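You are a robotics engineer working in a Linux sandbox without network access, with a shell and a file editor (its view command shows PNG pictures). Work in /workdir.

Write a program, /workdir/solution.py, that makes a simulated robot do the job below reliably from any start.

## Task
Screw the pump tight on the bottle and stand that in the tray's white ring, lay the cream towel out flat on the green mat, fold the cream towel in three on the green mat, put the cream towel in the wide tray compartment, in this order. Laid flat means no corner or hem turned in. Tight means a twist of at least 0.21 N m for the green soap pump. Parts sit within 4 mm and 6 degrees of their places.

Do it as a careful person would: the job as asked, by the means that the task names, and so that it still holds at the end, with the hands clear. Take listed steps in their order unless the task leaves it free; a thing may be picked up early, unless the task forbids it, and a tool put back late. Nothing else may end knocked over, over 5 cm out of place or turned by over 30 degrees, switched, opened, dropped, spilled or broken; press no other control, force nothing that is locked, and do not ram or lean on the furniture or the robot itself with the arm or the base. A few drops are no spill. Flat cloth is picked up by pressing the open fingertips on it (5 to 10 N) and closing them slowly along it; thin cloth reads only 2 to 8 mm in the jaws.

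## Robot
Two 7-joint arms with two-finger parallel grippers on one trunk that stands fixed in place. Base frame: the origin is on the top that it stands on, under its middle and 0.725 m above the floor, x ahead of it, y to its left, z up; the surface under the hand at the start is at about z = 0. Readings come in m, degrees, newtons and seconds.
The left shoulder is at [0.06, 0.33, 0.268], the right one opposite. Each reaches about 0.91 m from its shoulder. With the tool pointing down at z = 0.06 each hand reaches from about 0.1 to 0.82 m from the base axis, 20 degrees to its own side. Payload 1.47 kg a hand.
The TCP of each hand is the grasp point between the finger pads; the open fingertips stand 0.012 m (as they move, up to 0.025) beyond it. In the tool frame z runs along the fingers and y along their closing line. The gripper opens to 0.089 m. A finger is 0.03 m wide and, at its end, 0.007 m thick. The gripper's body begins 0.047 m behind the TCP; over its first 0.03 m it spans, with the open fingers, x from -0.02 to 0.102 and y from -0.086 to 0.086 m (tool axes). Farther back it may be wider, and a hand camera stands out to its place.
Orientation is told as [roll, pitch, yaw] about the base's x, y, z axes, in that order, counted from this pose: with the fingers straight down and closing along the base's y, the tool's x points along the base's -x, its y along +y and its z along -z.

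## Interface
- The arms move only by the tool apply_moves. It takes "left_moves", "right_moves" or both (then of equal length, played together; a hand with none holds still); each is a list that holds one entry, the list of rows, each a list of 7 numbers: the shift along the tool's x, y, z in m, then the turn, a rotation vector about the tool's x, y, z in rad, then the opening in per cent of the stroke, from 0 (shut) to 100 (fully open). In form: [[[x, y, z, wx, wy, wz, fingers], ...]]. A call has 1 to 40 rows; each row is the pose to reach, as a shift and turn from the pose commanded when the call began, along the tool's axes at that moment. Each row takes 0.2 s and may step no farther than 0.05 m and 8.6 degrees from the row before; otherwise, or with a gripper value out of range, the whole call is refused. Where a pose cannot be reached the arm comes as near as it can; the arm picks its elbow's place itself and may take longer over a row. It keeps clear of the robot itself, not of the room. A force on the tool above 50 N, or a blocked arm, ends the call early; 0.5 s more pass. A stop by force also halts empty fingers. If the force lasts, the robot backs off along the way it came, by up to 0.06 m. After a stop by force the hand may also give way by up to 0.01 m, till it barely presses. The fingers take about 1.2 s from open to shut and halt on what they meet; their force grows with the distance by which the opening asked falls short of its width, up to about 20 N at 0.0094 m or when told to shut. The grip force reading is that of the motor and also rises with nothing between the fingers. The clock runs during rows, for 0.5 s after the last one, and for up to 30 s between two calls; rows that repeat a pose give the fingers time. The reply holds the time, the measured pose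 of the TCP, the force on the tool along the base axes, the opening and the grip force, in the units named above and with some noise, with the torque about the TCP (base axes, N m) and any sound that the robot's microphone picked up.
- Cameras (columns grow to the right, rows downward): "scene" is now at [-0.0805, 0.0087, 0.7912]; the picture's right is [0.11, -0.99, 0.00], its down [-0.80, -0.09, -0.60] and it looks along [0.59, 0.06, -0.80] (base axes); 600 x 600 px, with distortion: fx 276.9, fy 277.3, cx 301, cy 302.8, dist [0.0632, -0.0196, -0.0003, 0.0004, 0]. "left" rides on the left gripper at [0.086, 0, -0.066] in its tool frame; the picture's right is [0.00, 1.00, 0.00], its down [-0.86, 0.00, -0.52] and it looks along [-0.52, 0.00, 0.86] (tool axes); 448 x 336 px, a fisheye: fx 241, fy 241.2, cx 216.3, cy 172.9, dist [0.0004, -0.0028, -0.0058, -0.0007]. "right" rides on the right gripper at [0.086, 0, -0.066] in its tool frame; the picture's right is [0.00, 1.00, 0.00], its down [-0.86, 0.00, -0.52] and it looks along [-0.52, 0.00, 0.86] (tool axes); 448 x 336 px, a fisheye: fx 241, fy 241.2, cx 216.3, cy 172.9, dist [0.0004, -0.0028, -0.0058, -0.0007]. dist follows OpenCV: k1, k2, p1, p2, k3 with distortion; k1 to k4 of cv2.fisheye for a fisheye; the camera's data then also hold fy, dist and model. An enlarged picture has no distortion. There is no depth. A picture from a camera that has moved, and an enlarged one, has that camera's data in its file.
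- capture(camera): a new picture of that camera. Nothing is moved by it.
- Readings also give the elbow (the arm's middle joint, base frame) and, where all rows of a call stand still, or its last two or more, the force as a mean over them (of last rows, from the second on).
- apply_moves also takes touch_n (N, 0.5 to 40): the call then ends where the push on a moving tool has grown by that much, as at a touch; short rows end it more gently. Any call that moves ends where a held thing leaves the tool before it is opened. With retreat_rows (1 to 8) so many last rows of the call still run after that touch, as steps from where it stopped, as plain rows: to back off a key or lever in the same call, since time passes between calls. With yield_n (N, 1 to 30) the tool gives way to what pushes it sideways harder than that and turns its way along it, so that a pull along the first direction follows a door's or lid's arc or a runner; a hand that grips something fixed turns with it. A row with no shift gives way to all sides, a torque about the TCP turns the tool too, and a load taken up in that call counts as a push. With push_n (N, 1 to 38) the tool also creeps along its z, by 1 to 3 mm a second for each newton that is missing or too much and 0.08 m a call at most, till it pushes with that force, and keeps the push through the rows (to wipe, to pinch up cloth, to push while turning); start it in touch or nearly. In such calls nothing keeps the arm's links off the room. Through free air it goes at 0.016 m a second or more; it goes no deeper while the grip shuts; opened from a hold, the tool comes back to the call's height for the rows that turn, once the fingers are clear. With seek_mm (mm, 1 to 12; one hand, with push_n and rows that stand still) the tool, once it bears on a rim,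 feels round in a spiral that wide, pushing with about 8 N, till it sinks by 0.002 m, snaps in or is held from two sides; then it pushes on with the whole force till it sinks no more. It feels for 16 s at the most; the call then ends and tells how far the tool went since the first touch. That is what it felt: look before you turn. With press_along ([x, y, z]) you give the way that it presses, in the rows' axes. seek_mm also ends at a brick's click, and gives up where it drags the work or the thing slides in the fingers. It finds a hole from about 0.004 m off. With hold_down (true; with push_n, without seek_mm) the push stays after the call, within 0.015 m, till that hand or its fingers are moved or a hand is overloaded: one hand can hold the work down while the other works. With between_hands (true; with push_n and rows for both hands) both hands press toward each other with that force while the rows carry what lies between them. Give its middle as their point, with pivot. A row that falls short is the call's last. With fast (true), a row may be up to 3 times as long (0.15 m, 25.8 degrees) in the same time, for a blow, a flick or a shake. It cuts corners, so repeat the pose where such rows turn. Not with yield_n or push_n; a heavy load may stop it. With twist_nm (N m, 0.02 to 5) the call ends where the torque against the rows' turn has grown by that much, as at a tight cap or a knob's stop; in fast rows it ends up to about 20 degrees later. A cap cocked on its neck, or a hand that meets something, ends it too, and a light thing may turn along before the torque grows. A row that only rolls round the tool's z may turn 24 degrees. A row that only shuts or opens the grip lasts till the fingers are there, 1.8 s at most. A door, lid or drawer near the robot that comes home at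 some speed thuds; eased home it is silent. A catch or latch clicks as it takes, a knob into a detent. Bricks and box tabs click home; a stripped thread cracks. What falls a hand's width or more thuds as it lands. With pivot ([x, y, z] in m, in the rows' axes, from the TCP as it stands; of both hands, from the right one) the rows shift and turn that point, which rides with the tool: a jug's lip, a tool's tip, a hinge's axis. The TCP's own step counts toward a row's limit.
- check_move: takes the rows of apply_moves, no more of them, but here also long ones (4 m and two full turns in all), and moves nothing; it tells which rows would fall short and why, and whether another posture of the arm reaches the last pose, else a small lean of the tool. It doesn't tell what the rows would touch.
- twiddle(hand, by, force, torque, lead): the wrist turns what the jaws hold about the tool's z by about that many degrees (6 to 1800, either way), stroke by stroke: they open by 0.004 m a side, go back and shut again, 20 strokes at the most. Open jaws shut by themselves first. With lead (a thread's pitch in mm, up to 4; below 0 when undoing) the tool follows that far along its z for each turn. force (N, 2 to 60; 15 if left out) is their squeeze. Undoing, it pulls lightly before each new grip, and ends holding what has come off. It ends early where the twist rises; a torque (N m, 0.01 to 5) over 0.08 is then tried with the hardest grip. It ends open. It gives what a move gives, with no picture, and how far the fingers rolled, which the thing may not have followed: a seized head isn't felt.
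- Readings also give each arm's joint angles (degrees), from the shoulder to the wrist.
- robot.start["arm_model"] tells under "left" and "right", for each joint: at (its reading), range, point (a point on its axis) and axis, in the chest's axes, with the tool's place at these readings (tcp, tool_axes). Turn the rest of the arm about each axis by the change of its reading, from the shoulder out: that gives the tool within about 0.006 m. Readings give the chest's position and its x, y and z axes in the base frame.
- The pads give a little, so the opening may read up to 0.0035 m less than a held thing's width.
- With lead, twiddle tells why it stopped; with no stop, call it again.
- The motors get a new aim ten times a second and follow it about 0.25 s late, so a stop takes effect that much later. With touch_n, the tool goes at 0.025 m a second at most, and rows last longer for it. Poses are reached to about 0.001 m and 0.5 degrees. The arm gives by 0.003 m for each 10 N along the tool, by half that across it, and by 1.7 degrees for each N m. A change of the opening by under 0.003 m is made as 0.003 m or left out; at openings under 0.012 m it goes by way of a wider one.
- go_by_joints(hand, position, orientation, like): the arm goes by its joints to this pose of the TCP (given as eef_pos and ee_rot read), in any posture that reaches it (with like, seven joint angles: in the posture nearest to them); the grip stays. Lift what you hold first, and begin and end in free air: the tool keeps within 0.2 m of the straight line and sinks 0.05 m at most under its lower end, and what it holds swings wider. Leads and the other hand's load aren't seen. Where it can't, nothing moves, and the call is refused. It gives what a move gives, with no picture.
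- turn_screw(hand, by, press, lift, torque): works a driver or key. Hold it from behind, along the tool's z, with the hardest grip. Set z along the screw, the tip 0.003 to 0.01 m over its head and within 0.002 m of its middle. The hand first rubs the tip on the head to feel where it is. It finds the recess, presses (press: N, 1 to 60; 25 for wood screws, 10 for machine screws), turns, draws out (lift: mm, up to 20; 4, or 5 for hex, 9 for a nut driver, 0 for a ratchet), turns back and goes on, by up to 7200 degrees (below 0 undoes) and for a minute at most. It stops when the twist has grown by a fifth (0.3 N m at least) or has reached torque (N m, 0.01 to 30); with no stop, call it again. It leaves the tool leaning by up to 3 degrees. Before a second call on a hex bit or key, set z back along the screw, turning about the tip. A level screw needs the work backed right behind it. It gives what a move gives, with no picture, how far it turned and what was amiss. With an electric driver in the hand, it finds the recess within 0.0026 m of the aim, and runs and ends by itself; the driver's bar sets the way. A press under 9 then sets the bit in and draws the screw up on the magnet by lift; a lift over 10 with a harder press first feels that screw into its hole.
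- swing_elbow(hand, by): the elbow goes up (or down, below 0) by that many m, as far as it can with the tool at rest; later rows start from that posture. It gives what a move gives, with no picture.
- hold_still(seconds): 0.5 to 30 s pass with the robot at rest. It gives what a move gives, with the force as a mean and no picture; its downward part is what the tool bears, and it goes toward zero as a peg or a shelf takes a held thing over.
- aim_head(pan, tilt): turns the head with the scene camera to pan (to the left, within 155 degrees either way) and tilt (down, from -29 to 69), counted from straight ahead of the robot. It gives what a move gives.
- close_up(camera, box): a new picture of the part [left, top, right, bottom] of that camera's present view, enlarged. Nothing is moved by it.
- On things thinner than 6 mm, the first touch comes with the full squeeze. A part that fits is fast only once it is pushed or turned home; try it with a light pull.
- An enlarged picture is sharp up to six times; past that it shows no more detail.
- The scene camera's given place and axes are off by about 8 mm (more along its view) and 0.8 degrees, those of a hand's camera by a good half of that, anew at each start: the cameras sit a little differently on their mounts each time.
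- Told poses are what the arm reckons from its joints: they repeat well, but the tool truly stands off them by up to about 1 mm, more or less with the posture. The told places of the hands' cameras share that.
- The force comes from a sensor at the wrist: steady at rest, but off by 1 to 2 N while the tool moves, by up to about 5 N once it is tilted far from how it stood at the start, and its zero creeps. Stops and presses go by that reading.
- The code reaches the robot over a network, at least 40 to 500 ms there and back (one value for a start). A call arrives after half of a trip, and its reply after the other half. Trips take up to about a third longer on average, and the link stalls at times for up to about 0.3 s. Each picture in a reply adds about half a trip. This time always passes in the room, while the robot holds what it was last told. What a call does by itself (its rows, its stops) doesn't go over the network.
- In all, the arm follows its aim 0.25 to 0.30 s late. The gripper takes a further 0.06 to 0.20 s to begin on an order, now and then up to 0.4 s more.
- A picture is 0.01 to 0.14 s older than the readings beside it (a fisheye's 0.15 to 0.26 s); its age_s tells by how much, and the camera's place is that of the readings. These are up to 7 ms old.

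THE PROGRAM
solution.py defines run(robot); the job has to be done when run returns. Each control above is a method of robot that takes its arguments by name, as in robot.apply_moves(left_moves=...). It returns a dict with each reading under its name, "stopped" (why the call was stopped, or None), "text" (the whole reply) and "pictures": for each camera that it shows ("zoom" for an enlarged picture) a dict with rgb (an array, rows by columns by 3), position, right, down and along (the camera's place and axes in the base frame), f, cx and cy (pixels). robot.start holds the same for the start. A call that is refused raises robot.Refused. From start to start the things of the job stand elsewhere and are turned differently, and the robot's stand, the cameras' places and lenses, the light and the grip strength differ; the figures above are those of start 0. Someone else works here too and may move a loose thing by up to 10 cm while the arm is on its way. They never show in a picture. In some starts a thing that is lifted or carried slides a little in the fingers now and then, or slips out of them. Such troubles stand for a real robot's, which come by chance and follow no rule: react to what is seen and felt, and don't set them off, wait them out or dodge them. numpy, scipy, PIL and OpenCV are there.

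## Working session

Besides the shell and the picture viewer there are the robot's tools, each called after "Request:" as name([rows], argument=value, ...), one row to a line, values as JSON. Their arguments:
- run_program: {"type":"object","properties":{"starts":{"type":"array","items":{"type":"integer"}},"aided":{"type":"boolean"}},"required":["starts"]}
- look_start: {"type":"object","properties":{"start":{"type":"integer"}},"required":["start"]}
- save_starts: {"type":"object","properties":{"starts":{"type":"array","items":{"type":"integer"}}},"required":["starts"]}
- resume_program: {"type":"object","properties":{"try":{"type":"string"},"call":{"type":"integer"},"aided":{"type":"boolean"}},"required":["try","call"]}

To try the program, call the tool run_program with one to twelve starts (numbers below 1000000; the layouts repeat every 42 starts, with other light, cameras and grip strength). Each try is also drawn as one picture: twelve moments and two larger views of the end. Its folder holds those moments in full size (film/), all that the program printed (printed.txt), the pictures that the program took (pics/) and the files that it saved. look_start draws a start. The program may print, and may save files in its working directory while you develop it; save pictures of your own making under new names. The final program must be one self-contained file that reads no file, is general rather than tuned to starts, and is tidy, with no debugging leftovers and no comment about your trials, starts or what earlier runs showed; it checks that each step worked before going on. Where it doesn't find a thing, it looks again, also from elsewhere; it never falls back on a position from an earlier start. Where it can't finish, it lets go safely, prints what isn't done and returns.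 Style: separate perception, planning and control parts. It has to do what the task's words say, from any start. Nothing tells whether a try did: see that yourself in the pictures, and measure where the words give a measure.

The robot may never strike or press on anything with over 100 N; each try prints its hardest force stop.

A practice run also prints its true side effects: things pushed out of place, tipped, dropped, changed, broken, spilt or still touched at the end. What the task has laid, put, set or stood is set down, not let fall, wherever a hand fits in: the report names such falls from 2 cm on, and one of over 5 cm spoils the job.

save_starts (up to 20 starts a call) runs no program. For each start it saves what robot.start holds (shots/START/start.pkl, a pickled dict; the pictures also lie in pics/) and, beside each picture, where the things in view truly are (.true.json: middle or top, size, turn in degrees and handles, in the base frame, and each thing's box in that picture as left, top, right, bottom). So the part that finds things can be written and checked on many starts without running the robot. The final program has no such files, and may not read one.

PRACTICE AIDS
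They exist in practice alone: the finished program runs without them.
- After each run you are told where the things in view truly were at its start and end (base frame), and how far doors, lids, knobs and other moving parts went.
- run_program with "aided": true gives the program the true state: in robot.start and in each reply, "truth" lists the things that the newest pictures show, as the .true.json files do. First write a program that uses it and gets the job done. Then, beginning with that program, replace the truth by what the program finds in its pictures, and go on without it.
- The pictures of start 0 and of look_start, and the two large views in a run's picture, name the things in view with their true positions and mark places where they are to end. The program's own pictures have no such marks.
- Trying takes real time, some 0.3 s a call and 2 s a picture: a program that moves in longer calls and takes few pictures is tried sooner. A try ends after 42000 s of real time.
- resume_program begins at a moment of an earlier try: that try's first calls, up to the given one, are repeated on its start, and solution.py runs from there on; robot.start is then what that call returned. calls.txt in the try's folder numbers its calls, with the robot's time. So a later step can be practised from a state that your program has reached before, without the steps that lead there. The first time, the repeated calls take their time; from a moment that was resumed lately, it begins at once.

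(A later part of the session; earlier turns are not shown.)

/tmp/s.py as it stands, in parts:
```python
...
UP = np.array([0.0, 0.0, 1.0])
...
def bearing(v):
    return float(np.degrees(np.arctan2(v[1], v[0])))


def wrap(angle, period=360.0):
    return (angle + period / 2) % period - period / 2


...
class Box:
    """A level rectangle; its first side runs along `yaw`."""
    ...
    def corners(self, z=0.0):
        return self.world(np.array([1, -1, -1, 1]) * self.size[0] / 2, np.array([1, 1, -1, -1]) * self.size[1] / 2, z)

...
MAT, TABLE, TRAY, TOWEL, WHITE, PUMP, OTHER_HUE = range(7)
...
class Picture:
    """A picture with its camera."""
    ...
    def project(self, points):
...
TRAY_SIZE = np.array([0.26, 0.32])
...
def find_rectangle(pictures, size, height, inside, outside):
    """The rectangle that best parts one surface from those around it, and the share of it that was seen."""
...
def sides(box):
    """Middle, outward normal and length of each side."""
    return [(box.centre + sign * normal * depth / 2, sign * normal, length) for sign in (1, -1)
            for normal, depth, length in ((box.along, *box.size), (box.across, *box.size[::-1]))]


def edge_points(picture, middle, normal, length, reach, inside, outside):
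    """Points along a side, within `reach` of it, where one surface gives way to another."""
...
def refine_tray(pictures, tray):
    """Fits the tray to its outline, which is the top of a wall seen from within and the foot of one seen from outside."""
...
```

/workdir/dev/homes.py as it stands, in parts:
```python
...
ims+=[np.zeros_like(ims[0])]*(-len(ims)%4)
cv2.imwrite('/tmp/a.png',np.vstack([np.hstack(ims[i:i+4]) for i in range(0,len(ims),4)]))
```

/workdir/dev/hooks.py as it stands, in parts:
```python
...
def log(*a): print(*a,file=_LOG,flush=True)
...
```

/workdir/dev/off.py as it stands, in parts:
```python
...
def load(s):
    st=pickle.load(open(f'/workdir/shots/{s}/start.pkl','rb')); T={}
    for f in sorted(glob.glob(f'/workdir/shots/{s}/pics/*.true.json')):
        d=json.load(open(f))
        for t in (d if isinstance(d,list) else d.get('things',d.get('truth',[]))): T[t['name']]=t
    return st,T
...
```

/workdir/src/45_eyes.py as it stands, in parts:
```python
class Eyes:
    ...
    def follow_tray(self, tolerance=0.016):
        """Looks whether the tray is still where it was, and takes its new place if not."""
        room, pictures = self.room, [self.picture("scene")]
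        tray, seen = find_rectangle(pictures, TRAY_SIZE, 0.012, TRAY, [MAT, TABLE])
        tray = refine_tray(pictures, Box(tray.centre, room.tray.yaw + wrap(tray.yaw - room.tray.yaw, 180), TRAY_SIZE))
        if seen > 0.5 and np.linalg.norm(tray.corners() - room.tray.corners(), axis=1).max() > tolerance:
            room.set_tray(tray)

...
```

```bash
cd /workdir; cat dev/off.py | head -30; cat dev/hooks.py | head -80; cat src/20_pic.py
```

```text
# offline helper: loads the library
import glob,pickle,json,sys
src=''.join(open(f).read() for f in sorted(glob.glob('/workdir/src/[0-8]*.py')))
exec(compile(src,'lib','exec'),globals())
np.set_printoptions(precision=4,suppress=True,linewidth=200)
def load(s):
    st=pickle.load(open(f'/workdir/shots/{s}/start.pkl','rb')); T={}
    for f in sorted(glob.glob(f'/workdir/shots/{s}/pics/*.true.json')):
        d=json.load(open(f))
        for t in (d if isinstance(d,list) else d.get('things',d.get('truth',[]))): T[t['name']]=t
    return st,T
def true_room(T):
    room=Room()
    room.mat=Box(T['green mat']['top'],T['green mat']['yaw'],T['green mat']['size'])
    t=T['washstand tray']; room.tray=Box(t['centre'],t['yaw'],t['size'][:2])
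    if 'ribbed bottle' in T:
        c=T['ribbed bottle']['centre']; room.things['bottle']=np.array([[c[0],c[1],z,r] for z,r in((0.025,0.028),(0.055,0.028),(0.085,0.018))])
    return room
def why(arm,room,q):
    b=arm.balls(q); radii, elbow, wrist, hand = BALL_RADII, FIRST_ELBOW_BALL, FIRST_WRIST_BALL, FIRST_HAND_BALL
    return dict(wrist_base=ball_gaps(b[:, wrist:], radii[wrist:], b[:, :elbow], radii[:elbow]),
      hand_fore=ball_gaps(b[:, hand:], radii[hand:], b[:, elbow:wrist + 2], radii[elbow:wrist + 2]) + 0.01,
      pole=ball_gaps(b[:, 4:], radii[4:], POLE_BALLS[:, :3], POLE_BALLS[:, 3]),room=room.gap(b),joints=arm.room_in_joints(q))
def loadpic(f,fix=True):
    d=pickle.load(open(f,'rb')); p=Picture(d['pic']); p=Picture(d['pic'],colour_cast([p])); T=d['truth']
    if fix:
        room=true_room(T); mat,err=calibrate([(d['camera'],p.axes,p)],room.mat); p=corrected(p,p.axes,err[d['camera']])
        ch=turn(UP,room.mat.yaw-mat.yaw); p=p.carried(ch,room.mat.centre-ch@mat.centre)
    return p,T
def draw_outline(o,scale=0.6):
import pickle as _pk, time as _tm, traceback as _tb
np.set_printoptions(precision=4,suppress=True,linewidth=200)
_LOG=open('log.txt','w')
def log(*a): print(*a,file=_LOG,flush=True)
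class Spy:
    def __init__(s,r):
        s._r=r; s.start=r.start; s.Refused=r.Refused; s.n=0; s.t0=_tm.time(); s.truth={}; s.last=r.start; s.keep=[]; s._note(r.start)
    def _note(s,r):
        for t in r.get('truth',[]): s.truth[t['name']]=t
    def __getattr__(s,name):
        f=getattr(s._r,name)
        def call(**k):
            s.n+=1
            try: r=f(**k)
            except s.Refused as e:
                log(f'#{s.n} {name} REFUSED {str(e)[:250]}'); raise
            s._note(r)
            if name in('capture','close_up'):
                pic=r['pictures'][k['camera'] if name=='capture' else 'zoom']
                cv2.imwrite(f'p{s.n:03d}.png',pic['rgb'][:,:,::-1])
                _pk.dump(dict(pic=pic,camera=k['camera'],truth=dict(s.truth),reply={a:b for a,b in s.last.items() if a not in('pictures','text')}),open(f'p{s.n:03d}.pkl','wb'))
                log(f'#{s.n} {name} {k}')
            elif 'clock' in r:
                s.last=r
                hs=[h for h in HANDS if h+'_moves' in k or k.get('hand')==h] or HANDS
                o={a:b for a,b in k.items() if not a.endswith('_moves') and a not in('position','orientation','like','hand')}
                ex=[x[:170] for x in r['text'].split('\n') if not x.startswith(('left_','right_','clock','chest','head')) and 'joints allow' not in x]
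                for h in hs:
                    log(f"#{s.n} {name[:5]} {o or ''} t={r['clock']}/{_tm.time()-s.t0:.0f} {h[0]} p={r[h+'_eef_pos']} r={r[h+'_ee_rot']} F={r[h+'_force']} T={r[h+'_wrist_torque']} g={r[h+'_finger_gap']}/{r[h+'_grasp_force']}".replace(', ',','))
                if ex: log('      >>',ex)
            else: log(f'#{s.n} {name}',r['text'][:250])
            return r
        return call
def tw(spy):
    t=spy.truth.get('cream towel')
    if t: log('   towel',t['own_corners'],t['lies_open'],t['top_z'])
    return t
def tp(spy):
    for n in('green soap pump','ribbed bottle'):
        t=spy.truth.get(n)
        if t: log('   ',n,t['centre'],'yaw',t['yaw'],'tilt',t['tilt'],{k:v for k,v in t.items() if k not in('name','centre','yaw','tilt','size','foot_top_z','box')})
def true_room(spy):
    room=Room(); T=spy.truth
    room.mat=Box(T['green mat']['top'],T['green mat']['yaw'],T['green mat']['size'])
    t=T['washstand tray']; room.tray=Box(t['centre'],t['yaw'],t['size'][:2])
    if 'ribbed bottle' in T:
        c=T['ribbed bottle']['centre']; room.things['bottle']=np.array([[c[0],c[1],z,r] for z,r in((0.025,0.028),(0.055,0.028),(0.085,0.018))])
    return room
# ---------------------------------------------------------------- perception: pictures

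# Hues of the surfaces under neutral light, as log(red / green) and log(blue / green).
MAT, TABLE, TRAY, TOWEL, WHITE, PUMP, OTHER_HUE = range(7)
HUES = np.array([(-0.42, -0.22), (-0.20, 0.16), (0.155, -0.345), (0.03, -0.125), (0.0, 0.01), (-1.0, -0.9)])


def hue_of(rgb):
    level = np.log(np.asarray(rgb, np.float32) + 3.0)
    return np.stack([level[..., 0] - level[..., 1], level[..., 2] - level[..., 1]], -1)


def colour_cast(pictures):
    """The shift of hue that the light and a camera add, judged from the mat, the table and the tray."""
    pixels = np.concatenate([cv2.blur(p.rgb, (5, 5))[::3, ::3].reshape(-1, 3) for p in pictures])
    hues = hue_of(pixels[pixels.max(-1) > 35])
    counts = np.histogram2d(*hues.T, bins=200, range=[[-1.005, 0.995]] * 2)[0]
    density = np.sqrt(ndimage.gaussian_filter(counts, 2.5))
    shifts = np.stack(np.indices((57, 57)), -1).reshape(-1, 2) * 0.01 - 0.28
    mat, table, tray = (ndimage.map_coordinates(density, ((shifts + HUES[k] + 1) * 100).T, order=1) for k in (MAT, TABLE, TRAY))
    return shifts[np.argmax(np.sqrt(mat * table) + 0.3 * tray)]


class Picture:
    """A picture with its camera."""

    def __init__(self, data, cast=(0.0, 0.0)):
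        self.data, self.cast = data, np.asarray(cast, np.float32)
        self.rgb, self.f = data["rgb"], data["f"]
        self.position = np.asarray(data["position"], float)
        self.axes = np.array([data["right"], data["down"], data["along"]], float).T
        self.focal = np.array([data["f"], data.get("fy", data["f"])])
        self.middle = np.array([data["cx"], data["cy"]])
        self.dist, self.fisheye = data.get("dist"), data.get("model") == "fisheye"

    def placed(self, position, axes):
        place = {"position": position, "right": axes[:, 0], "down": axes[:, 1], "along": axes[:, 2]}
        return Picture({**self.data, **place}, self.cast)

    def carried(self, change, shift):
        """The same camera after a rigid motion."""
        return self.placed(change @ self.position + shift, change @ self.axes)

    def project(self, points):
        x, y, z = np.moveaxis((np.asarray(points, float) - self.position) @ self.axes, -1, 0)
        k = self.dist
        if self.fisheye:
            radius = np.hypot(x, y) + 1e-12
            angle = np.arctan2(radius, z)
            square = np.minimum(angle, 1.3) ** 2
            scale = angle * (1 + square * (k[0] + square * (k[1] + square * (k[2] + square * k[3])))) / radius
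            u, v = x * scale, y * scale
        else:
            u, v = x / np.maximum(z, 1e-3), y / np.maximum(z, 1e-3)
            if k is not None:
                square = np.minimum(u * u + v * v, 2.5)
                scale = 1 + square * (k[0] + square * (k[1] + square * k[4]))
                u, v = (u * scale + 2 * k[2] * u * v + k[3] * (square + 2 * u * u),
                        v * scale + 2 * k[3] * u * v + k[2] * (square + 2 * v * v))
        return np.stack([u, v], -1) * self.focal + self.middle

    def sample(self, points, image=None):
        """Values seen at a grid of points; zero where they are out of view."""
        uv = np.clip(self.project(points), -1e4, 1e4).astype(np.float32)
        image = self.rgb.astype(np.float32) if image is None else image
        return cv2.remap(image, uv[..., 0], uv[..., 1], cv2.INTER_LINEAR)

    def hues(self, colours):
        return hue_of(colours) - self.cast

    def surfaces(self, colours):
        """Which surface each colour belongs to."""
        hues = self.hues(colours)
        distance = np.linalg.norm(hues[..., None, :] - HUES, axis=-1)
        kind = np.where((distance.min(-1) < 0.16) & (colours.max(-1) > 24), distance.argmin(-1), OTHER_HUE)
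        return np.where((hues[..., 0] < -0.62) & (hues[..., 1] < -0.55) & (colours[..., 1] > 18), PUMP, kind)


class TopView:
    """A picture laid on a level plane: rows run along x, columns along y."""

    def __init__(self, picture, centre, radius, cell, height=0.0):
        self.picture, self.cell = picture, cell
        ticks = np.arange(-round(radius / cell), round(radius / cell) + 1) * cell
        self.origin = np.array([centre[0] + ticks[0], centre[1] + ticks[0], height])
        self.points = self.place(np.stack(np.indices((len(ticks), len(ticks))), -1))
        self.colours = picture.sample(self.points, cv2.GaussianBlur(picture.rgb.astype(np.float32), (0, 0), 0.8))
        self.kind = picture.surfaces(self.colours)

    def place(self, cells):
        cells = np.asarray(cells, float)
        return self.origin + np.concatenate([cells * self.cell, 0 * cells[..., :1]], -1)

    def at(self, field, points):
        cells = (np.asarray(points)[..., :2] - self.origin[:2]) / self.cell
        return ndimage.map_coordinates(field, np.moveaxis(cells, -1, 0), order=1)


def behind_balls(eye, points, balls):
    """Which points have one of the balls (x, y, z, radius) between them and the eye."""
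    sight, hidden = unit(points - eye).astype(np.float32), np.zeros(points.shape[:-1], bool)
    for ball in balls:
        offset = ball[:3] - eye
        hidden |= sight @ offset.astype(np.float32) > np.sqrt(max(offset @ offset - ball[3] ** 2, 0.0))
    return hidden
```

```bash
cd /workdir; cat > dev/trayerr.py <<'E'
import sys,re
exec(open('/workdir/dev/off.py').read())
r=sys.argv[1]
for s in sys.argv[2:]:
    L=open(f'/workdir/runs/{r}_start{s}/log.txt').read()
    st=[eval(x[6:]) for x in L.split('\n') if x.startswith('STATE')]
    ns=[int(x) for x in re.findall(r'ENTER follow_tray.*\n#(\d+) capture',L)]
    out=[]
    for n in ns[:3]:
        D=pickle.load(open(f'/workdir/runs/{r}_start{s}/c{n:03d}.pkl','rb')); p=Picture(D['pic'],D['cast']); t=D['truth']['washstand tray']
        tray,seen=find_rectangle([p],TRAY_SIZE,0.012,TRAY,[MAT,TABLE]); tray=refine_tray([p],tray)
        if not out: out.append('survey %s %.1f ring-fixed %s'%((np.array(st[0]['tray'][0][:2])-t['centre'][:2]).round(4),wrap(st[0]['tray'][1]-t['yaw'],180),(np.array(st[1]['tray'][0][:2])-t['centre'][:2]).round(4)))
        out.append('%d %s %.1f'%(n,(tray.centre[:2]-t['centre'][:2]).round(4),wrap(tray.yaw-t['yaw'],180)))
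    print(s,'mat',(np.array(st[0]['mat'][0][:2])-D['truth']['green mat']['top'][:2]).round(4),' | '.join(out))
E
python3 dev/trayerr.py 026 215 220 221 222 225 227 229 234 237 240 246 251
```

```text
215 mat [-0.0001 -0.0006] survey [ 0.0041 -0.0039] 0.1 ring-fixed [-0.001   0.0002] | 183 [ 0.007  -0.0029] 0.2 | 193 [ 0.0069 -0.0015] -0.0 | 343 [ 0.0062 -0.0012] -0.1
220 mat [-0.0003  0.0007] survey [ 0.0037 -0.0006] 0.1 ring-fixed [-0.0014  0.0019] | 140 [ 0.0077 -0.0005] -0.1 | 150 [0.0073 0.0001] -0.2 | 160 [ 0.0078 -0.0004] -0.4
221 mat [0.0008 0.0001] survey [-0.0023  0.0021] -0.3 ring-fixed [0.0019 0.0002] | 172 [0.0058 0.0003] -0.2 | 273 [0.0056 0.0003] -0.2 | 290 [0.0057 0.0001] -0.2
222 mat [-0.0009  0.0005] survey [ 0.0005 -0.0038] -0.6 ring-fixed [0.0024 0.0024] | 159 [ 0.0012 -0.0033] -0.6 | 292 [ 0.0012 -0.0033] -0.6 | 309 [ 0.0017 -0.0034] -0.4
225 mat [-0.     -0.0001] survey [ 0.0042 -0.006 ] -0.3 ring-fixed [ 0.0025 -0.0017] | 125 [ 0.0095 -0.0031] -0.2 | 235 [ 0.0095 -0.0026] -0.2 | 251 [ 0.0093 -0.003 ] -0.2
227 mat [-0.0003  0.0001] survey [ 0.0029 -0.0022] -0.7 ring-fixed [-0.0022  0.0009] | 137 [ 0.0059 -0.0021] -0.5 | 149 [ 0.0062 -0.0007] -0.1 | 306 [ 0.0068 -0.0009] 0.1
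229 mat [-0.0007  0.0006] survey [ 0.0014 -0.0052] -0.3 ring-fixed [-0.0035  0.0001] | 130 [ 0.0064 -0.0028] -0.0 | 140 [ 0.0043 -0.0037] 1.2 | 150 [ 0.0029 -0.0019] 0.5
234 mat [-0.0002 -0.0009] survey [ 0.0029 -0.0032] -0.5 ring-fixed [-0.0026 -0.0035] | 127 [ 0.006  -0.0018] -0.6 | 137 [ 0.006  -0.0022] -0.5 | 147 [ 0.0057 -0.0021] -1.0
237 mat [-0.0004  0.0004] survey [ 0.0043 -0.0031] -0.4 ring-fixed [-0.0031 -0.0023] | 135 [ 0.006  -0.0034] -0.4 | 145 [ 0.0064 -0.0006] -0.2 | 156 [ 0.0059 -0.0013] -0.3
240 mat [0.0004 0.0008] survey [ 0.0009 -0.0034] -0.2 ring-fixed [0.     0.0048] | 172 [ 0.0037 -0.0026] 0.1 | 273 [ 0.0036 -0.0025] 0.2 | 289 [ 0.0033 -0.0028] 0.2
246 mat [0.0002 0.0006] survey [ 0.0007 -0.0016] -0.3 ring-fixed [-0.0004 -0.0034] | 122 [ 0.0073 -0.0011] -0.5 | 133 [0.0068 0.0007] -0.3 | 143 [0.0072 0.0015] 0.1
251 mat [-0.0002 -0.0006] survey [ 0.0043 -0.0025] 0.6 ring-fixed [-0.0028  0.    ] | 134 [ 0.0087 -0.0017] 0.7 | 144 [ 0.0065 -0.0013] 1.1 | 369 [ 0.0066 -0.0014] 0.9
```

```bash
cd /workdir; cat > dev/trayerr2.py <<'E'
import sys,re
exec(open('/workdir/dev/off.py').read())
r=sys.argv[1]; T=[]
for s in sys.argv[2:]:
    L=open(f'/workdir/runs/{r}_start{s}/log.txt').read()
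    ns=[int(x) for x in re.findall(r'ENTER follow_tray.*\n#(\d+) capture',L)]
    for n in ns[:1]:
        D=pickle.load(open(f'/workdir/runs/{r}_start{s}/c{n:03d}.pkl','rb')); p=Picture(D['pic'],D['cast']); t=D['truth']['washstand tray']
        tray=Box(t['centre'],t['yaw'],TRAY_SIZE); o=[]
        for middle,normal,length in sides(tray):
            near=(p.position-middle)@normal>0
            h=0 if near else 0.02
            pts=edge_points(p,middle+UP*h,normal,length-0.02,0.016,TRAY,[MAT,TABLE])
            o.append('%s n=%4.0f cnt %2d  %.4f'%('near' if near else 'far ',bearing(normal),len(pts),np.median((pts-middle)@normal) if len(pts) else np.nan))
        print(s,' | '.join(o))
        K=5; c=p.project(tray.centre).astype(int); x0,y0=c-80
        im=cv2.resize(np.ascontiguousarray(p.rgb[y0:y0+160,x0:x0+160,::-1]),None,fx=K,fy=K,interpolation=cv2.INTER_CUBIC)
        for z,col in((0,(0,0,255)),(0.02,(255,0,0))):
            for q in tray.corners(z):
                u=((p.project(q)-[x0,y0]+0.5)*K).astype(int); cv2.circle(im,tuple(map(int,u)),2,col,-1)
        T.append(im)
cv2.imwrite('/tmp/a.png',np.hstack(T[:2]))
E
python3 dev/trayerr2.py 026 220 225 215 221 222 227 229 234 237 240 246 251
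```

```text
220 near n=-100 cnt 31  -0.0018 | far  n= -10 cnt  4  -0.0025 | far  n=  80 cnt 17  -0.0011 | near n= 170 cnt 30  -0.0083
225 near n= 126 cnt 30  -0.0088 | near n=-144 cnt 31  -0.0063 | far  n= -54 cnt 15  -0.0034 | far  n=  36 cnt 16  -0.0029
215 near n=-122 cnt 30  -0.0023 | far  n= -32 cnt 17  -0.0045 | far  n=  58 cnt 15  -0.0022 | near n= 148 cnt 31  -0.0082
221 near n= 171 cnt 28  -0.0060 | far  n= -99 cnt 25  -0.0012 | far  n=  -9 cnt  2  -0.0006 | far  n=  81 cnt  2  0.0029
222 near n=-169 cnt  6  -0.0034 | far  n= -79 cnt 30  -0.0036 | far  n=  11 cnt 16  -0.0033 | near n= 101 cnt 31  -0.0040
227 far  n=-116 cnt 30  -0.0007 | far  n= -26 cnt  0  nan | far  n=  64 cnt 10  -0.0014 | near n= 154 cnt 27  -0.0069
229 far  n= -50 cnt  0  nan | far  n=  40 cnt 29  -0.0039 | near n= 130 cnt 29  -0.0073 | near n=-140 cnt 29  -0.0038
234 far  n=  -2 cnt  0  nan | near n=  88 cnt 29  -0.0022 | near n= 178 cnt 26  -0.0074 | far  n= -92 cnt 26  -0.0016
237 far  n= -30 cnt 25  -0.0042 | far  n=  60 cnt 31  -0.0013 | near n= 150 cnt 30  -0.0077 | near n=-120 cnt 30  -0.0016
240 near n=-156 cnt 25  -0.0025 | far  n= -66 cnt  0  nan | far  n=  24 cnt  9  0.0018 | near n= 114 cnt 30  -0.0043
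246 far  n=  32 cnt 17  -0.0004 | near n= 122 cnt 30  -0.0048 | near n=-148 cnt 27  -0.0064 | far  n= -58 cnt 13  -0.0021
251 far  n= -17 cnt  0  nan | far  n=  73 cnt 19  -0.0013 | near n= 163 cnt 28  -0.0100 | near n=-107 cnt 28  -0.0016
```

View /tmp/a.png

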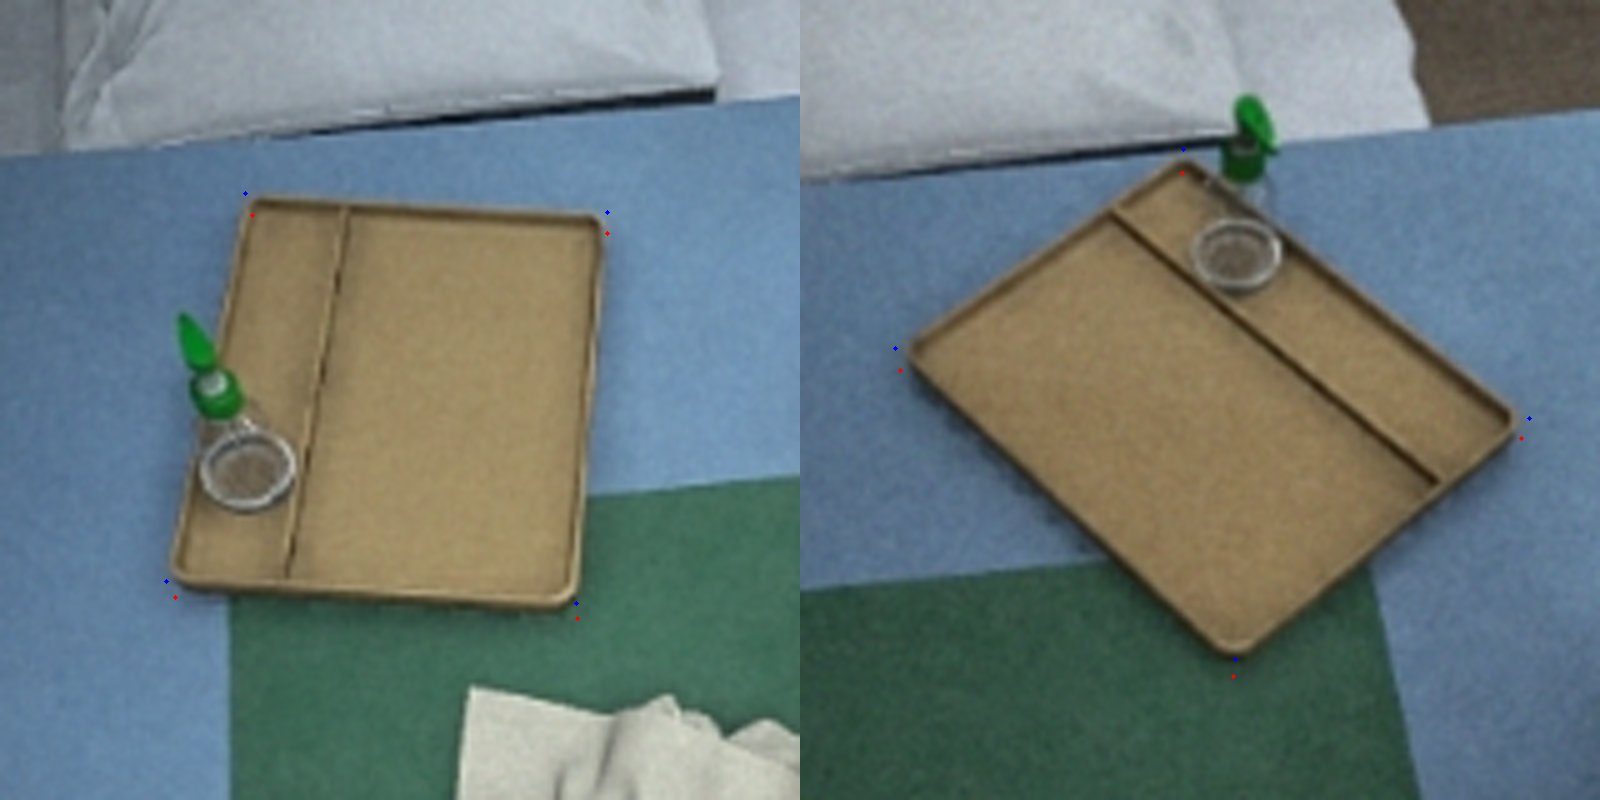

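```bash
cd /workdir; cat src/50_pump.py
```

```text
# ---------------------------------------------------------------- the job: the pump and the bottle

SEATED_TWIST = 0.19
TIGHT_TWIST = 0.30
LEAST_TWIST = 0.24
# How far the pump may be off a guess: in the fingers, lying on a floor and standing upright.
IN_HAND_SPREAD = (0.0006, 0.004, 0.004, 5, 0.5, 8)
LYING_SPREAD = (0.005, 0.0005, 0.005, 1, 8, 12)
UPRIGHT_SPREAD = (0.005, 0.005, 0.005, 1, 1, 20)


class Dispenser:
    """Puts the pump into the bottle, screws it tight and stands the bottle in the ring."""

    def __init__(self, rig, eyes):
        self.rig, self.eyes, self.planner, self.room = rig, eyes, rig.planner, rig.planner.room
        self.joined = self.tight = self.confirmed = self.placed = False
        self.foot = self.ring = self.last_seen = self.held = None

    def run(self):
        self.placed, self.last_seen, self.rig.tolerance = False, self.room.tray.centre, 0.0
        self.room.things.clear()
        for again in range(8):
            try:
                if again:
                    self.put_back()
                self.attempt()
                self.placed = True
                return
            except Mishap as mishap:
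                print("trying the pump again:", mishap)
        raise Failure("the pump could not be screwed on and stood in the ring")

    def undone(self):
        return ["screwing the pump tight"] * (not self.tight) + ["standing the bottle in the ring"] * (not self.placed)

    def put_back(self):
        """Frees the hands: the pump alone is laid in the tray, the bottle is stood where it stood."""
        rig = self.rig
        for hand in sorted(HANDS, key=rig.gap, reverse=True):
            if rig.holds(hand) and rig.holds(OTHER[hand]):
                self.withdraw(hand)
            elif not rig.holds(hand):
                rig.set_down(hand)
        for hand in filter(rig.holds, HANDS):
            rig.rest(OTHER[hand])
            position, axes = rig.pose(hand)
            if self.joined:
                self.room.things.clear()
                by_body = rig.gap(hand) > 0.04
                offset = -UP * BODY_BELOW_COLLAR if by_body else position - self.held.pump((position, axes)).collar
                scripts = [[(self.foot + UP * height + turn(UP, yaw) @ offset, turn(UP, yaw) @ axes)
                            for height in (0.2, 0.15 if by_body else COLLAR_ON_THREAD + 0.015)] for yaw in range(0, 360, 20)]
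            else:
                scripts = lay_down_scripts(self.held, self.eyes.free_spots(0.075))
            plan = rig.begin(hand, self.planner.one(hand, scripts, rig.joints()))
            rig.move(hand, plan.poses[1], step=0.02)
            self.last_seen = plan.poses[1][0]
            rig.set_down(hand)
        self.room.things.clear()

    def withdraw(self, hand):
        """Opens the fingers and draws them back from the bottle."""
        self.rig.set_fingers([hand], 70, 100)
        position, axes = self.rig.pose(hand)
        self.rig.move(hand, (position - axes[:, 2] * 0.1, axes), step=0.03)

    def attempt(self):
        self.find_ring()
        pump = self.eyes.search("pump", self.spots(self.last_seen), lambda h, spot: self.eyes.pump_near(h, spot, self.joined))
        self.joined |= pump.upright
        if not self.joined:
            self.find_bottle()
        hand = self.pick(pump)
        if not self.joined:
            self.insert(hand)
        self.take_from_above(hand, self.hand_over(hand))
        if self.tight:
            self.rig.set_fingers([hand], 45, 0)
        else:
            self.tighten(hand)
            self.tight = True
        self.stand_in_ring(hand)

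    def spots(self, first):
        tray = self.room.tray
        return [at_height(first, 0.0), *tray.world([0, 0, 0.12, -0.12], [0.15, -0.15, 0, 0]), self.room.mat.centre]

    def find_ring(self):
        spots = self.spots(self.room.tray.centre)
        self.ring = self.eyes.search("ring", spots, lambda hand, spot: self.eyes.ring_near(hand, spot, 0.16))
        self.room.tray = oriented_tray(self.room.tray, self.ring)

    def find_bottle(self):
        self.foot = self.eyes.search("bottle", self.spots(self.room.tray.centre), self.eyes.bottle_near)
        self.room.things["bottle"] = bottle_balls(self.foot)
        for hand in filter(self.rig.holds, HANDS):
            self.rig.rest(OTHER[hand])

    def pick_plans(self, hand, pump, ways):
        """Plans for taking the pump, and their worth with the insertion that is to follow."""
        now = {hand: self.rig.joints()[hand], OTHER[hand]: REST_POSTURE}
        plans = self.planner.one(hand, [pick_script(pump, *way[:2]) for way in ways], now, [way[2] for way in ways])
        if not plans:
            return -np.inf, plans
        held = Held(plans[0].poses[2], pump)
        scripts = insertion_scripts(held, self.room.floor(pump.collar) if self.joined else self.foot)[0]
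        onward = [self.planner.one(hand, scripts[::2], now, ignore=["bottle"]),
                  self.planner.one(hand, [[(self.ring + UP * 0.15, tool(yaw, lean))] for yaw in range(0, 360, 60)
                                          for lean in (0, 22)], now, ignore=["bottle"])]
        return plans[0].merit + sum(found[0].merit if found else -10 for found in onward), plans

    def pick(self, pump):
        """Takes the pump by its collar, from the side; gives the hand that holds it."""
        rig, eyes, ways = self.rig, self.eyes, pick_ways(pump)
        self.last_seen = pump.collar
        options = {hand: self.pick_plans(hand, pump, ways) for hand in HANDS}
        hand = max(HANDS, key=lambda h: options[h][0])
        rig.rest(OTHER[hand])
        rig.set_fingers([hand], 70)
        plan = rig.begin(hand, options[hand][1])
        views = []
        for pose in plan.poses[:2]:
            rig.carry(hand, pose, step=0.025, rest=1)
            views.append(eyes.pump_view(hand, pump))
            seen = fit_pump(views, pump, UPRIGHT_SPREAD if pump.upright else LYING_SPREAD)
            if seen.match < 0.65:
                raise Mishap("the pump is no longer where it was seen")
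            pump = seen
        script = pick_script(pump, *ways[plan.index][:2])
        rig.carry(hand, script[1], grip=60)
        rig.move(hand, script[2], step=0.008, touch_n=6)
        rig.set_fingers([hand], 0)
        self.held = Held(rig.pose(hand), pump)
        self.held.collar[1] = 0.0
        if not 0.024 < rig.gap(hand) < 0.034:
            rig.set_fingers([hand], 70)
            raise Mishap("the fingers missed the collar")
        rig.carry(hand, script[3], step=0.025)
        if self.joined:
            rig.begin(hand, self.planner.one(hand, [[self.held.upright(at_height(pump.collar, 0.22), tool(yaw, -70))]
                                                    for yaw in range(0, 360, 20)], rig.joints()))
        return hand

    def check_hold(self, hand):
        """Looks how the pump sits in the fingers; False if it has slid since it was last seen."""
        pose = self.rig.pose(hand)
        seen = known = self.held.pump(pose)
        view, closing = self.eyes.pump_view(hand, known), pose[1][:, 1]
        frame = np.column_stack([closing, np.cross(known.stem, closing), known.stem])
        for _ in range(2):
            seen = fit_pump([view], seen, IN_HAND_SPREAD, frame)
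        if seen.match < 0.55 or not 0.024 < self.rig.gap(hand) < 0.031:
            raise Mishap("the pump has slipped")
        slide = frame.T @ (seen.collar - known.collar)
        tilt = np.degrees(np.arctan2(seen.stem @ frame[:, 1], seen.stem @ known.stem))
        firm = abs(tilt) < 2.5 and abs(slide[1]) < 0.002 and abs(slide[2]) < 0.005
        share, roll = 0.5 if firm else 1.0, turn(known.stem, bearing(known.axes.T @ seen.nozzle))
        self.held = Held(pose, Pump(known.collar + frame[:, 1:] @ slide[1:] * share, turn(closing, -tilt * share) @ roll @ known.axes))
        return firm

    def press(self, hand, axes, point, clearance=0.003, force=6.0):
        """Lifts the collar clear, brings it over a point and lowers it until it bears; gives where it is then."""
        rig = self.rig
        position, now = rig.pose(hand)
        rise = max(point[2] + clearance - self.held.pump((position, now)).collar[2], 0.003)
        above = self.held.upright(point, axes)
        rig.move(hand, (position + UP * rise, now), (at_height(above[0], position[2] + rise), above[1]),
                 self.held.upright(point - UP * 0.016, axes), step=0.004, touch_n=force)
        if rig.lost_hold():
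            raise Mishap("the pump has slipped")
        return self.held.pump(rig.pose(hand)).collar

    def aim_at_neck(self, hand):
        """Holds the pump over the neck, and makes sure that both are as they were seen; gives the plan."""
        rig = self.rig
        for _ in range(3):
            scripts, costs = insertion_scripts(self.held, self.foot)
            plan = rig.begin(hand, self.planner.one(hand, scripts, rig.joints(), costs, ignore=["bottle"]))
            rig.carry(hand, plan.poses[1], step=0.02, rest=2)
            if not self.check_hold(hand):
                scripts = [[rig.pose(hand)] + script[1:] for script in insertion_scripts(self.held, self.foot)[0]]
                if not self.planner.one(hand, [scripts[plan.index]], rig.joints(), from_here=True, ignore=["bottle"]):
                    continue
                rig.carry(hand, scripts[plan.index][1], step=0.02, rest=2)
                self.check_hold(hand)
            foot, before = self.eyes.neck_near(hand, self.foot, BOTTLE_CIRCLES, 0.2), self.foot
            if self.confirmed or (foot is not None and np.linalg.norm(foot - before) < 0.005):
                self.confirmed = False
                return plan
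            rig.carry(hand, plan.poses[0])
            self.find_bottle()
            self.confirmed = np.linalg.norm(self.foot - before) < 0.005
        raise Mishap("the bottle's neck is not to be seen under the pump")

    def seat(self, hand, axes):
        """With the tube in the neck, presses the collar down round about until it sinks onto the thread."""
        rim, misses = self.foot + UP * COLLAR_ON_RIM, []
        half_way = (COLLAR_ON_THREAD - COLLAR_ON_RIM) / 2
        for probe in range(1, 19):
            offset = self.press(hand, axes, rim + next_probe(misses, 0.0016)) - rim
            if offset[2] < half_way + 0.001 or probe % 6 == 0:
                self.rig.settle(hand)
                if not self.check_hold(hand):
                    misses = []
                    offset = self.press(hand, axes, self.held.pump(self.rig.pose(hand)).collar) - rim
                height = self.held.pump(self.rig.pose(hand)).collar[2] - rim[2]
                if height < half_way:
                    return height > -0.013
            misses.append((offset, 0.001 if offset[2] < 0.005 else 0.003))
        return False

    def insert(self, hand):
        """Lowers the pump into the neck, presses its collar on the thread and starts it."""
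        rig = self.rig
        for again in (True, True, False):
            plan = self.aim_at_neck(hand)
            axes = plan.poses[2][1]
            rig.carry(hand, self.held.upright(self.foot + UP * COLLAR_IN_SIGHT, axes), step=0.01)
            if (rig.move(hand, self.held.upright(self.foot + UP * (COLLAR_ON_RIM + 0.015), axes), step=0.005, touch_n=3.5)
                    and self.seat(hand, axes)):
                self.joined = True
                del self.room.things["bottle"]
                pump = self.held.pump(rig.pose(hand))
                rig.carry(hand, self.held.upright(pump.collar - UP * 0.0005, plan.poses[4][1]), step_angle=4)
                return
            position, now = rig.pose(hand)
            rig.carry(hand, (at_height(position, plan.poses[0][0][2]), now), step=0.015)
            if again:
                self.find_bottle()
        raise Mishap("the pump does not go into the bottle")

    def hand_over(self, hand):
        """Lifts the bottle by the collar and gives its body to the other hand; gives the pump's place."""
        rig, holder = self.rig, OTHER[hand]
        plans = plan_handover(self.planner, hand, self.held, rig.pose(hand), rig.joints())
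        if plans is None:
            raise Mishap("the hands can't meet at the bottle")
        mine, theirs = plans[0].poses, plans[1].poses
        self.last_seen = mine[2][0]
        rig.carry(hand, *mine[1:3], step=0.02, step_angle=6)
        rig.set_fingers([holder], 100)
        rig.begin(holder, [plans[1]])
        self.check_hold(hand)
        rig.carry(hand, self.held.upright(theirs[1][0] + theirs[1][1][:, 2] * 0.004 + UP * BODY_BELOW_COLLAR, mine[2][1]))
        rig.carry(holder, theirs[1], step=0.02)
        rig.set_fingers([holder], 70, 62, 0)
        if rig.gap(holder) < 0.04:
            self.joined = False
            self.room.things["bottle"] = bottle_balls(self.foot)
            rig.move(holder, theirs[0], grip=100)
            raise Mishap("the bottle did not come along")
        pump, (middle, axes) = self.held.pump(rig.pose(hand)), rig.pose(holder)
        pump = Pump(pump.collar + axes[:, 1] * ((middle - pump.collar) @ axes[:, 1]), turn(UP, bearing(pump.nozzle)))
        rig.set_fingers([hand], 50, 100)
        rig.move(hand, mine[3], step=0.025)
        self.room.things["bottle"] = bottle_balls(pump.collar - UP * COLLAR_ON_THREAD, True)
        return pump

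    @staticmethod
    def upright_pump(views, collar):
        guesses = [Pump(collar, turn(UP, yaw)) for yaw in range(0, 360, 15)]
        return fit_pump(views, max(guesses, key=lambda pump: sum(view.match(pump)[0] for view in views)), UPRIGHT_SPREAD)

    def take_from_above(self, hand, pump):
        """Brings the open fingers down round the collar."""
        rig = self.rig
        plan = rig.begin(hand, self.planner.one(hand, screw_scripts(pump), rig.joints(), ignore=["bottle"]))
        del self.room.things["bottle"]
        (grip, axes), views = plan.poses[1], []
        for height in (0.1, 0.035):
            rig.carry(hand, (grip + UP * height, axes), step=0.025, rest=1)
            views.append(self.eyes.pump_view(hand, pump))
        seen = self.upright_pump(views, pump.collar)
        if seen.match < 0.55:
            raise Mishap("the bottle has slipped")
        pump = Pump(seen.collar, turn(UP, bearing(seen.nozzle)))
        rig.carry(hand, screw_scripts(pump)[plan.index][1], step=0.015)
        self.held = Held(rig.pose(hand), pump)

    def roll(self, hand, angle, step, pitch=THREAD_PITCH, **options):
        """Rolls the tool clockwise along the thread; gives the angle that it went."""
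        rig, before = self.rig, self.rig.pose(hand)[1]
        count = int(np.ceil(abs(angle) / step))
        angles = angle * np.arange(1, count + 1) / count
        rig.send({hand: [[0, 0, float(pitch * a / 360), 0, 0, float(np.radians(a)), rig.grip[hand]] for a in angles]}, **options)
        went = bearing((before.T @ rig.pose(hand)[1])[:, 0])
        return angle / 2 + wrap(went - angle / 2)

    def twist(self, hand):
        """The twist between the hands, as both wrists feel it."""
        self.rig.wait(0.6)
        if self.rig.gap(hand) < 0.025 or self.rig.gap(OTHER[hand]) < 0.04:
            raise Mishap("the bottle has slipped")
        return (self.rig.torque(hand)[2] - self.rig.torque(OTHER[hand])[2]) / 2

    def tighten(self, hand):
        """Screws the collar down by half turns, and in small steps from where it seats; ends holding it."""
        rig, seated = self.rig, []
        for _ in range(7):
            rig.wait(0.8)
            slack = (rig.torque(hand)[2] - rig.torque(OTHER[hand])[2]) / 2
            rig.set_fingers([hand], 45, 0)
            went = 0.0
            while went < 175:
                if not seated:
                    went += max(self.roll(hand, 180 - went, 8, twist_nm=0.15), 0.5)
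                    if not rig.stopped():
                        break
                went += self.roll(hand, 4, 2)
                twist = self.twist(hand) - slack
                if seated or twist > SEATED_TWIST:
                    seated.append(twist)
                if sum(t > TIGHT_TWIST for t in seated) > 1 or (len(seated) > 7 and max(seated) > LEAST_TWIST):
                    return
                if len(seated) > 10:
                    raise Mishap("the fingers slip on the collar")
            rig.set_fingers([hand], 100)
            self.roll(hand, -180, 22, pitch=0.0)
            self.held.axes = turn([0, 0, 1], 180) @ self.held.axes
        raise Mishap("the collar does not seat")

    def stand_in_ring(self, hand):
        """Takes the bottle from the holding hand and lowers it into the ring."""
        rig, holder = self.rig, OTHER[hand]
        self.held.collar[:2] = 0.0
        pose = rig.pose(hand)
        pump = self.held.pump(pose)
        grip = ring_grip(self.planner, hand, pose, pump, self.ring, rig.joints())
        if not np.allclose(grip[1], pose[1]):
            rig.set_fingers([hand], 55)
            rig.carry(hand, grip, step_angle=5)
            rig.set_fingers([hand], 0)
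            self.held = Held(rig.pose(hand), pump)
            self.held.collar[1] = 0.0
        self.withdraw(holder)
        self.room.things["bottle"] = bottle_balls(pump.collar - UP * COLLAR_SEATED, True)
        rig.rest(holder)
        del self.room.things["bottle"]
        for _ in range(3):
            scripts = ring_scripts(self.held, self.ring)
            costs = [abs(wrap(bearing(script[0][1][:, 0]) - bearing(rig.pose(hand)[1][:, 0]))) / 200
                     + nozzle_cost(self.held.pump(script[2]), self.room.mat) for script in scripts]
            plans = self.planner.one(hand, [[rig.pose(hand)] + script for script in scripts], rig.joints(), costs, from_here=True)
            plan = plans[0] if plans else rig.begin(hand, self.planner.one(hand, scripts, rig.joints(), costs))
            look, above = scripts[plan.index][:2]
            self.last_seen = self.ring
            rig.carry(hand, look, step=0.025, rest=2)
            ring = self.eyes.ring_near(hand, self.ring, 0.02)
            if ring is None:
                self.find_ring()
                continue
            self.ring = ring
            rig.carry(hand, self.held.upright(ring + UP * 0.12, above[1]), step=0.02)
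            if self.feel_into_ring(hand, above[1]):
                return self.leave_in_ring(hand)
            rig.carry(hand, above, step=0.02)
        raise Mishap("the bottle does not go into the ring")

    def feel_into_ring(self, hand, axes):
        """Feels for the height of the ring's rim, then presses round about until the bottle sinks in."""
        expected, misses = self.ring + UP * (COLLAR_SEATED + 0.01), []
        rim = at_height(expected, self.press(hand, axes, expected + self.room.tray.across * 0.012, 0.008, 3.0)[2])
        for _ in range(12 if abs(rim[2] - expected[2]) < 0.008 else 0):
            offset = self.press(hand, axes, rim + next_probe(misses, 0.004)) - rim
            if offset[2] < -0.006:
                return True
            misses.append((offset, 0.0025))
        return False

    def leave_in_ring(self, hand):
        """Lets go, and looks whether the bottle stands upright in the ring."""
        rig, views = self.rig, []
        pump = Pump(self.ring + UP * COLLAR_SEATED, np.eye(3))
        rig.set_fingers([hand], 45, 100)
        for rise in (0.035, 0.04):
            rig.carry(hand, (rig.pose(hand)[0] + UP * rise, rig.pose(hand)[1]), step=0.025, rest=1)
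            views.append(self.eyes.pump_view(hand, pump))
        seen = self.upright_pump(views, pump.collar)
        if seen.match < 0.6 or np.linalg.norm((seen.collar - pump.collar)[:2]) > 0.007:
            raise Mishap("the bottle does not stand in the ring")
        self.room.nozzle = bearing(seen.nozzle) - self.room.tray.yaw
        self.room.set_tray(self.room.tray)
```

```bash
cd /workdir; cat dev/wrap.py; cat dev/e16.py; sed -n 80,140p dev/hooks.py; grep -n "RING_IN_TRAY\|COMPARTMENT_IN_TRAY\|DIVIDER_IN_TRAY" src/*.py
```

```text
import warnings; warnings.filterwarnings('ignore',message='Gimbal')
def instrument(spy,rig,eyes):
    real=eyes.picture
    def picture(*a,**k):
        p=real(*a,**k); _pk.dump(dict(pic=p.data,cast=p.cast,camera=a[0],truth=dict(spy.truth),pose={h:rig.pose(h) for h in HANDS},joints=rig.joints()),open(f'c{spy.n:03d}.pkl','wb')); return p
    eyes.picture=picture
def show(v):
    if isinstance(v,Pump): return f'Pump(c={v.collar},stem={v.stem},noz={bearing(v.nozzle):.0f},m={v.match:.2f})'
    if isinstance(v,Box): return f'Box({v.centre[:2]},{v.yaw:.1f},{v.size})'
    if isinstance(v,Corner): return f'Corner({v.point[:2]},in={v.inward:.0f},ang={v.angle:.0f},f={v.fault:.1f})'
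    if isinstance(v,Outline): return f'Outline(area={v.share:.2f},{[show(c) for c in v.corners]})'
    if isinstance(v,(tuple,list)): return '('+','.join(show(x) for x in v[:6])+')'
    if isinstance(v,dict): return '{'+','.join(f'{k}:{show(x)}' for k,x in v.items())+'}'
    if isinstance(v,np.ndarray): return str(v) if v.size<5 else '[..]'
    if isinstance(v,float): return f'{v:.4g}'
    return str(v)[:60] if isinstance(v,(int,str,bool,type(None))) else '.'
def trace(obj,names,after=None):
    for name in names.split():
        def wrap_(f,name=name):
            def g(*a,**k):
                log('ENTER',name,show(a))
                try: r=f(*a,**k)
                except Failure as e: log('RAISE',name,repr(e)); raise
                log('LEAVE',name,show(r))
                if after: after()
                return r
            return g
        if isinstance(obj,dict): obj[name]=wrap_(obj[name])
        else: setattr(obj,name,wrap_(getattr(obj,name)))
def true_pump(spy):
    T=spy.truth; P=T.get('green soap pump'); H=T.get('green soap pump head')
    if not P: return
    c=np.array(P['centre'])
    if P['tilt']<30: a=UP
    else:
        a=heading(P['yaw']+90); a=a*np.sign(a@((np.array(H['centre'])-c) if H else heading(T['washstand tray']['yaw'])))
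    B=T.get('ribbed bottle',{})
    log('    TRUE collar',c+0.034*a,'stem',a,'tilt',P['tilt'],'yaw',P['yaw'],'| bottle',B.get('centre'),B.get('tilt'),B.get('yaw'))
def surveyed(spy,eyes):
    if 'green mat' not in spy.truth or 'washstand tray' not in spy.truth: return
    tr=true_room(spy); room=eyes.room
    d=lambda x,y:f'{1000*(x.centre-y.centre)[0]:5.1f} {1000*(x.centre-y.centre)[1]:5.1f} {wrap(x.yaw-y.yaw,180):5.1f}'
    log('SURVEY mat',d(room.mat,tr.mat),'tray',d(room.tray,tr.tray),'true ring',tr.tray.world(*RING_IN_TRAY))
def dump_state(eyes):
    room=eyes.room; b=lambda x:(x.centre.tolist(),x.yaw,x.size.tolist())
    log('STATE',repr(dict(errors={k:v.tolist() for k,v in eyes.errors.items()},casts={k:np.asarray(v).tolist() for k,v in eyes.casts.items()},mat=b(room.mat),tray=b(room.tray),things={k:v.tolist() for k,v in room.things.items()})))
def run(robot): full(robot,115)
src/22_pump_see.py:23:RING_IN_TRAY = np.array([-0.0925, -0.0695])
src/22_pump_see.py:24:DIVIDER_IN_TRAY = -0.0575
src/22_pump_see.py:25:COMPARTMENT_IN_TRAY = np.array([0.035, 0.0])
src/22_pump_see.py:146:    return Box(Box(ring, yaw, tray.size).world(*-RING_IN_TRAY), yaw, tray.size)
src/35_plan.py:16:        self.tray, foot = tray, tray.world(*RING_IN_TRAY, TRAY_FLOOR)
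src/37_cloth_plan.py:24:    return Box(tray.world(*COMPARTMENT_IN_TRAY), tray.yaw + 90, COMPARTMENT_SIZE[::-1])
src/37_cloth_plan.py:37:        standing = FEET + [(*tray.world(*RING_IN_TRAY)[:2], 0.045)]
src/37_cloth_plan.py:317:        if abs(tray.local(wall.centre)[0] - DIVIDER_IN_TRAY) > 0.028 and wall.distance(towel.points).min() > 0.02:
src/45_eyes.py:160:        collar = self.room.tray.world(*RING_IN_TRAY, TRAY_FLOOR + COLLAR_SEATED + 0.012)
```

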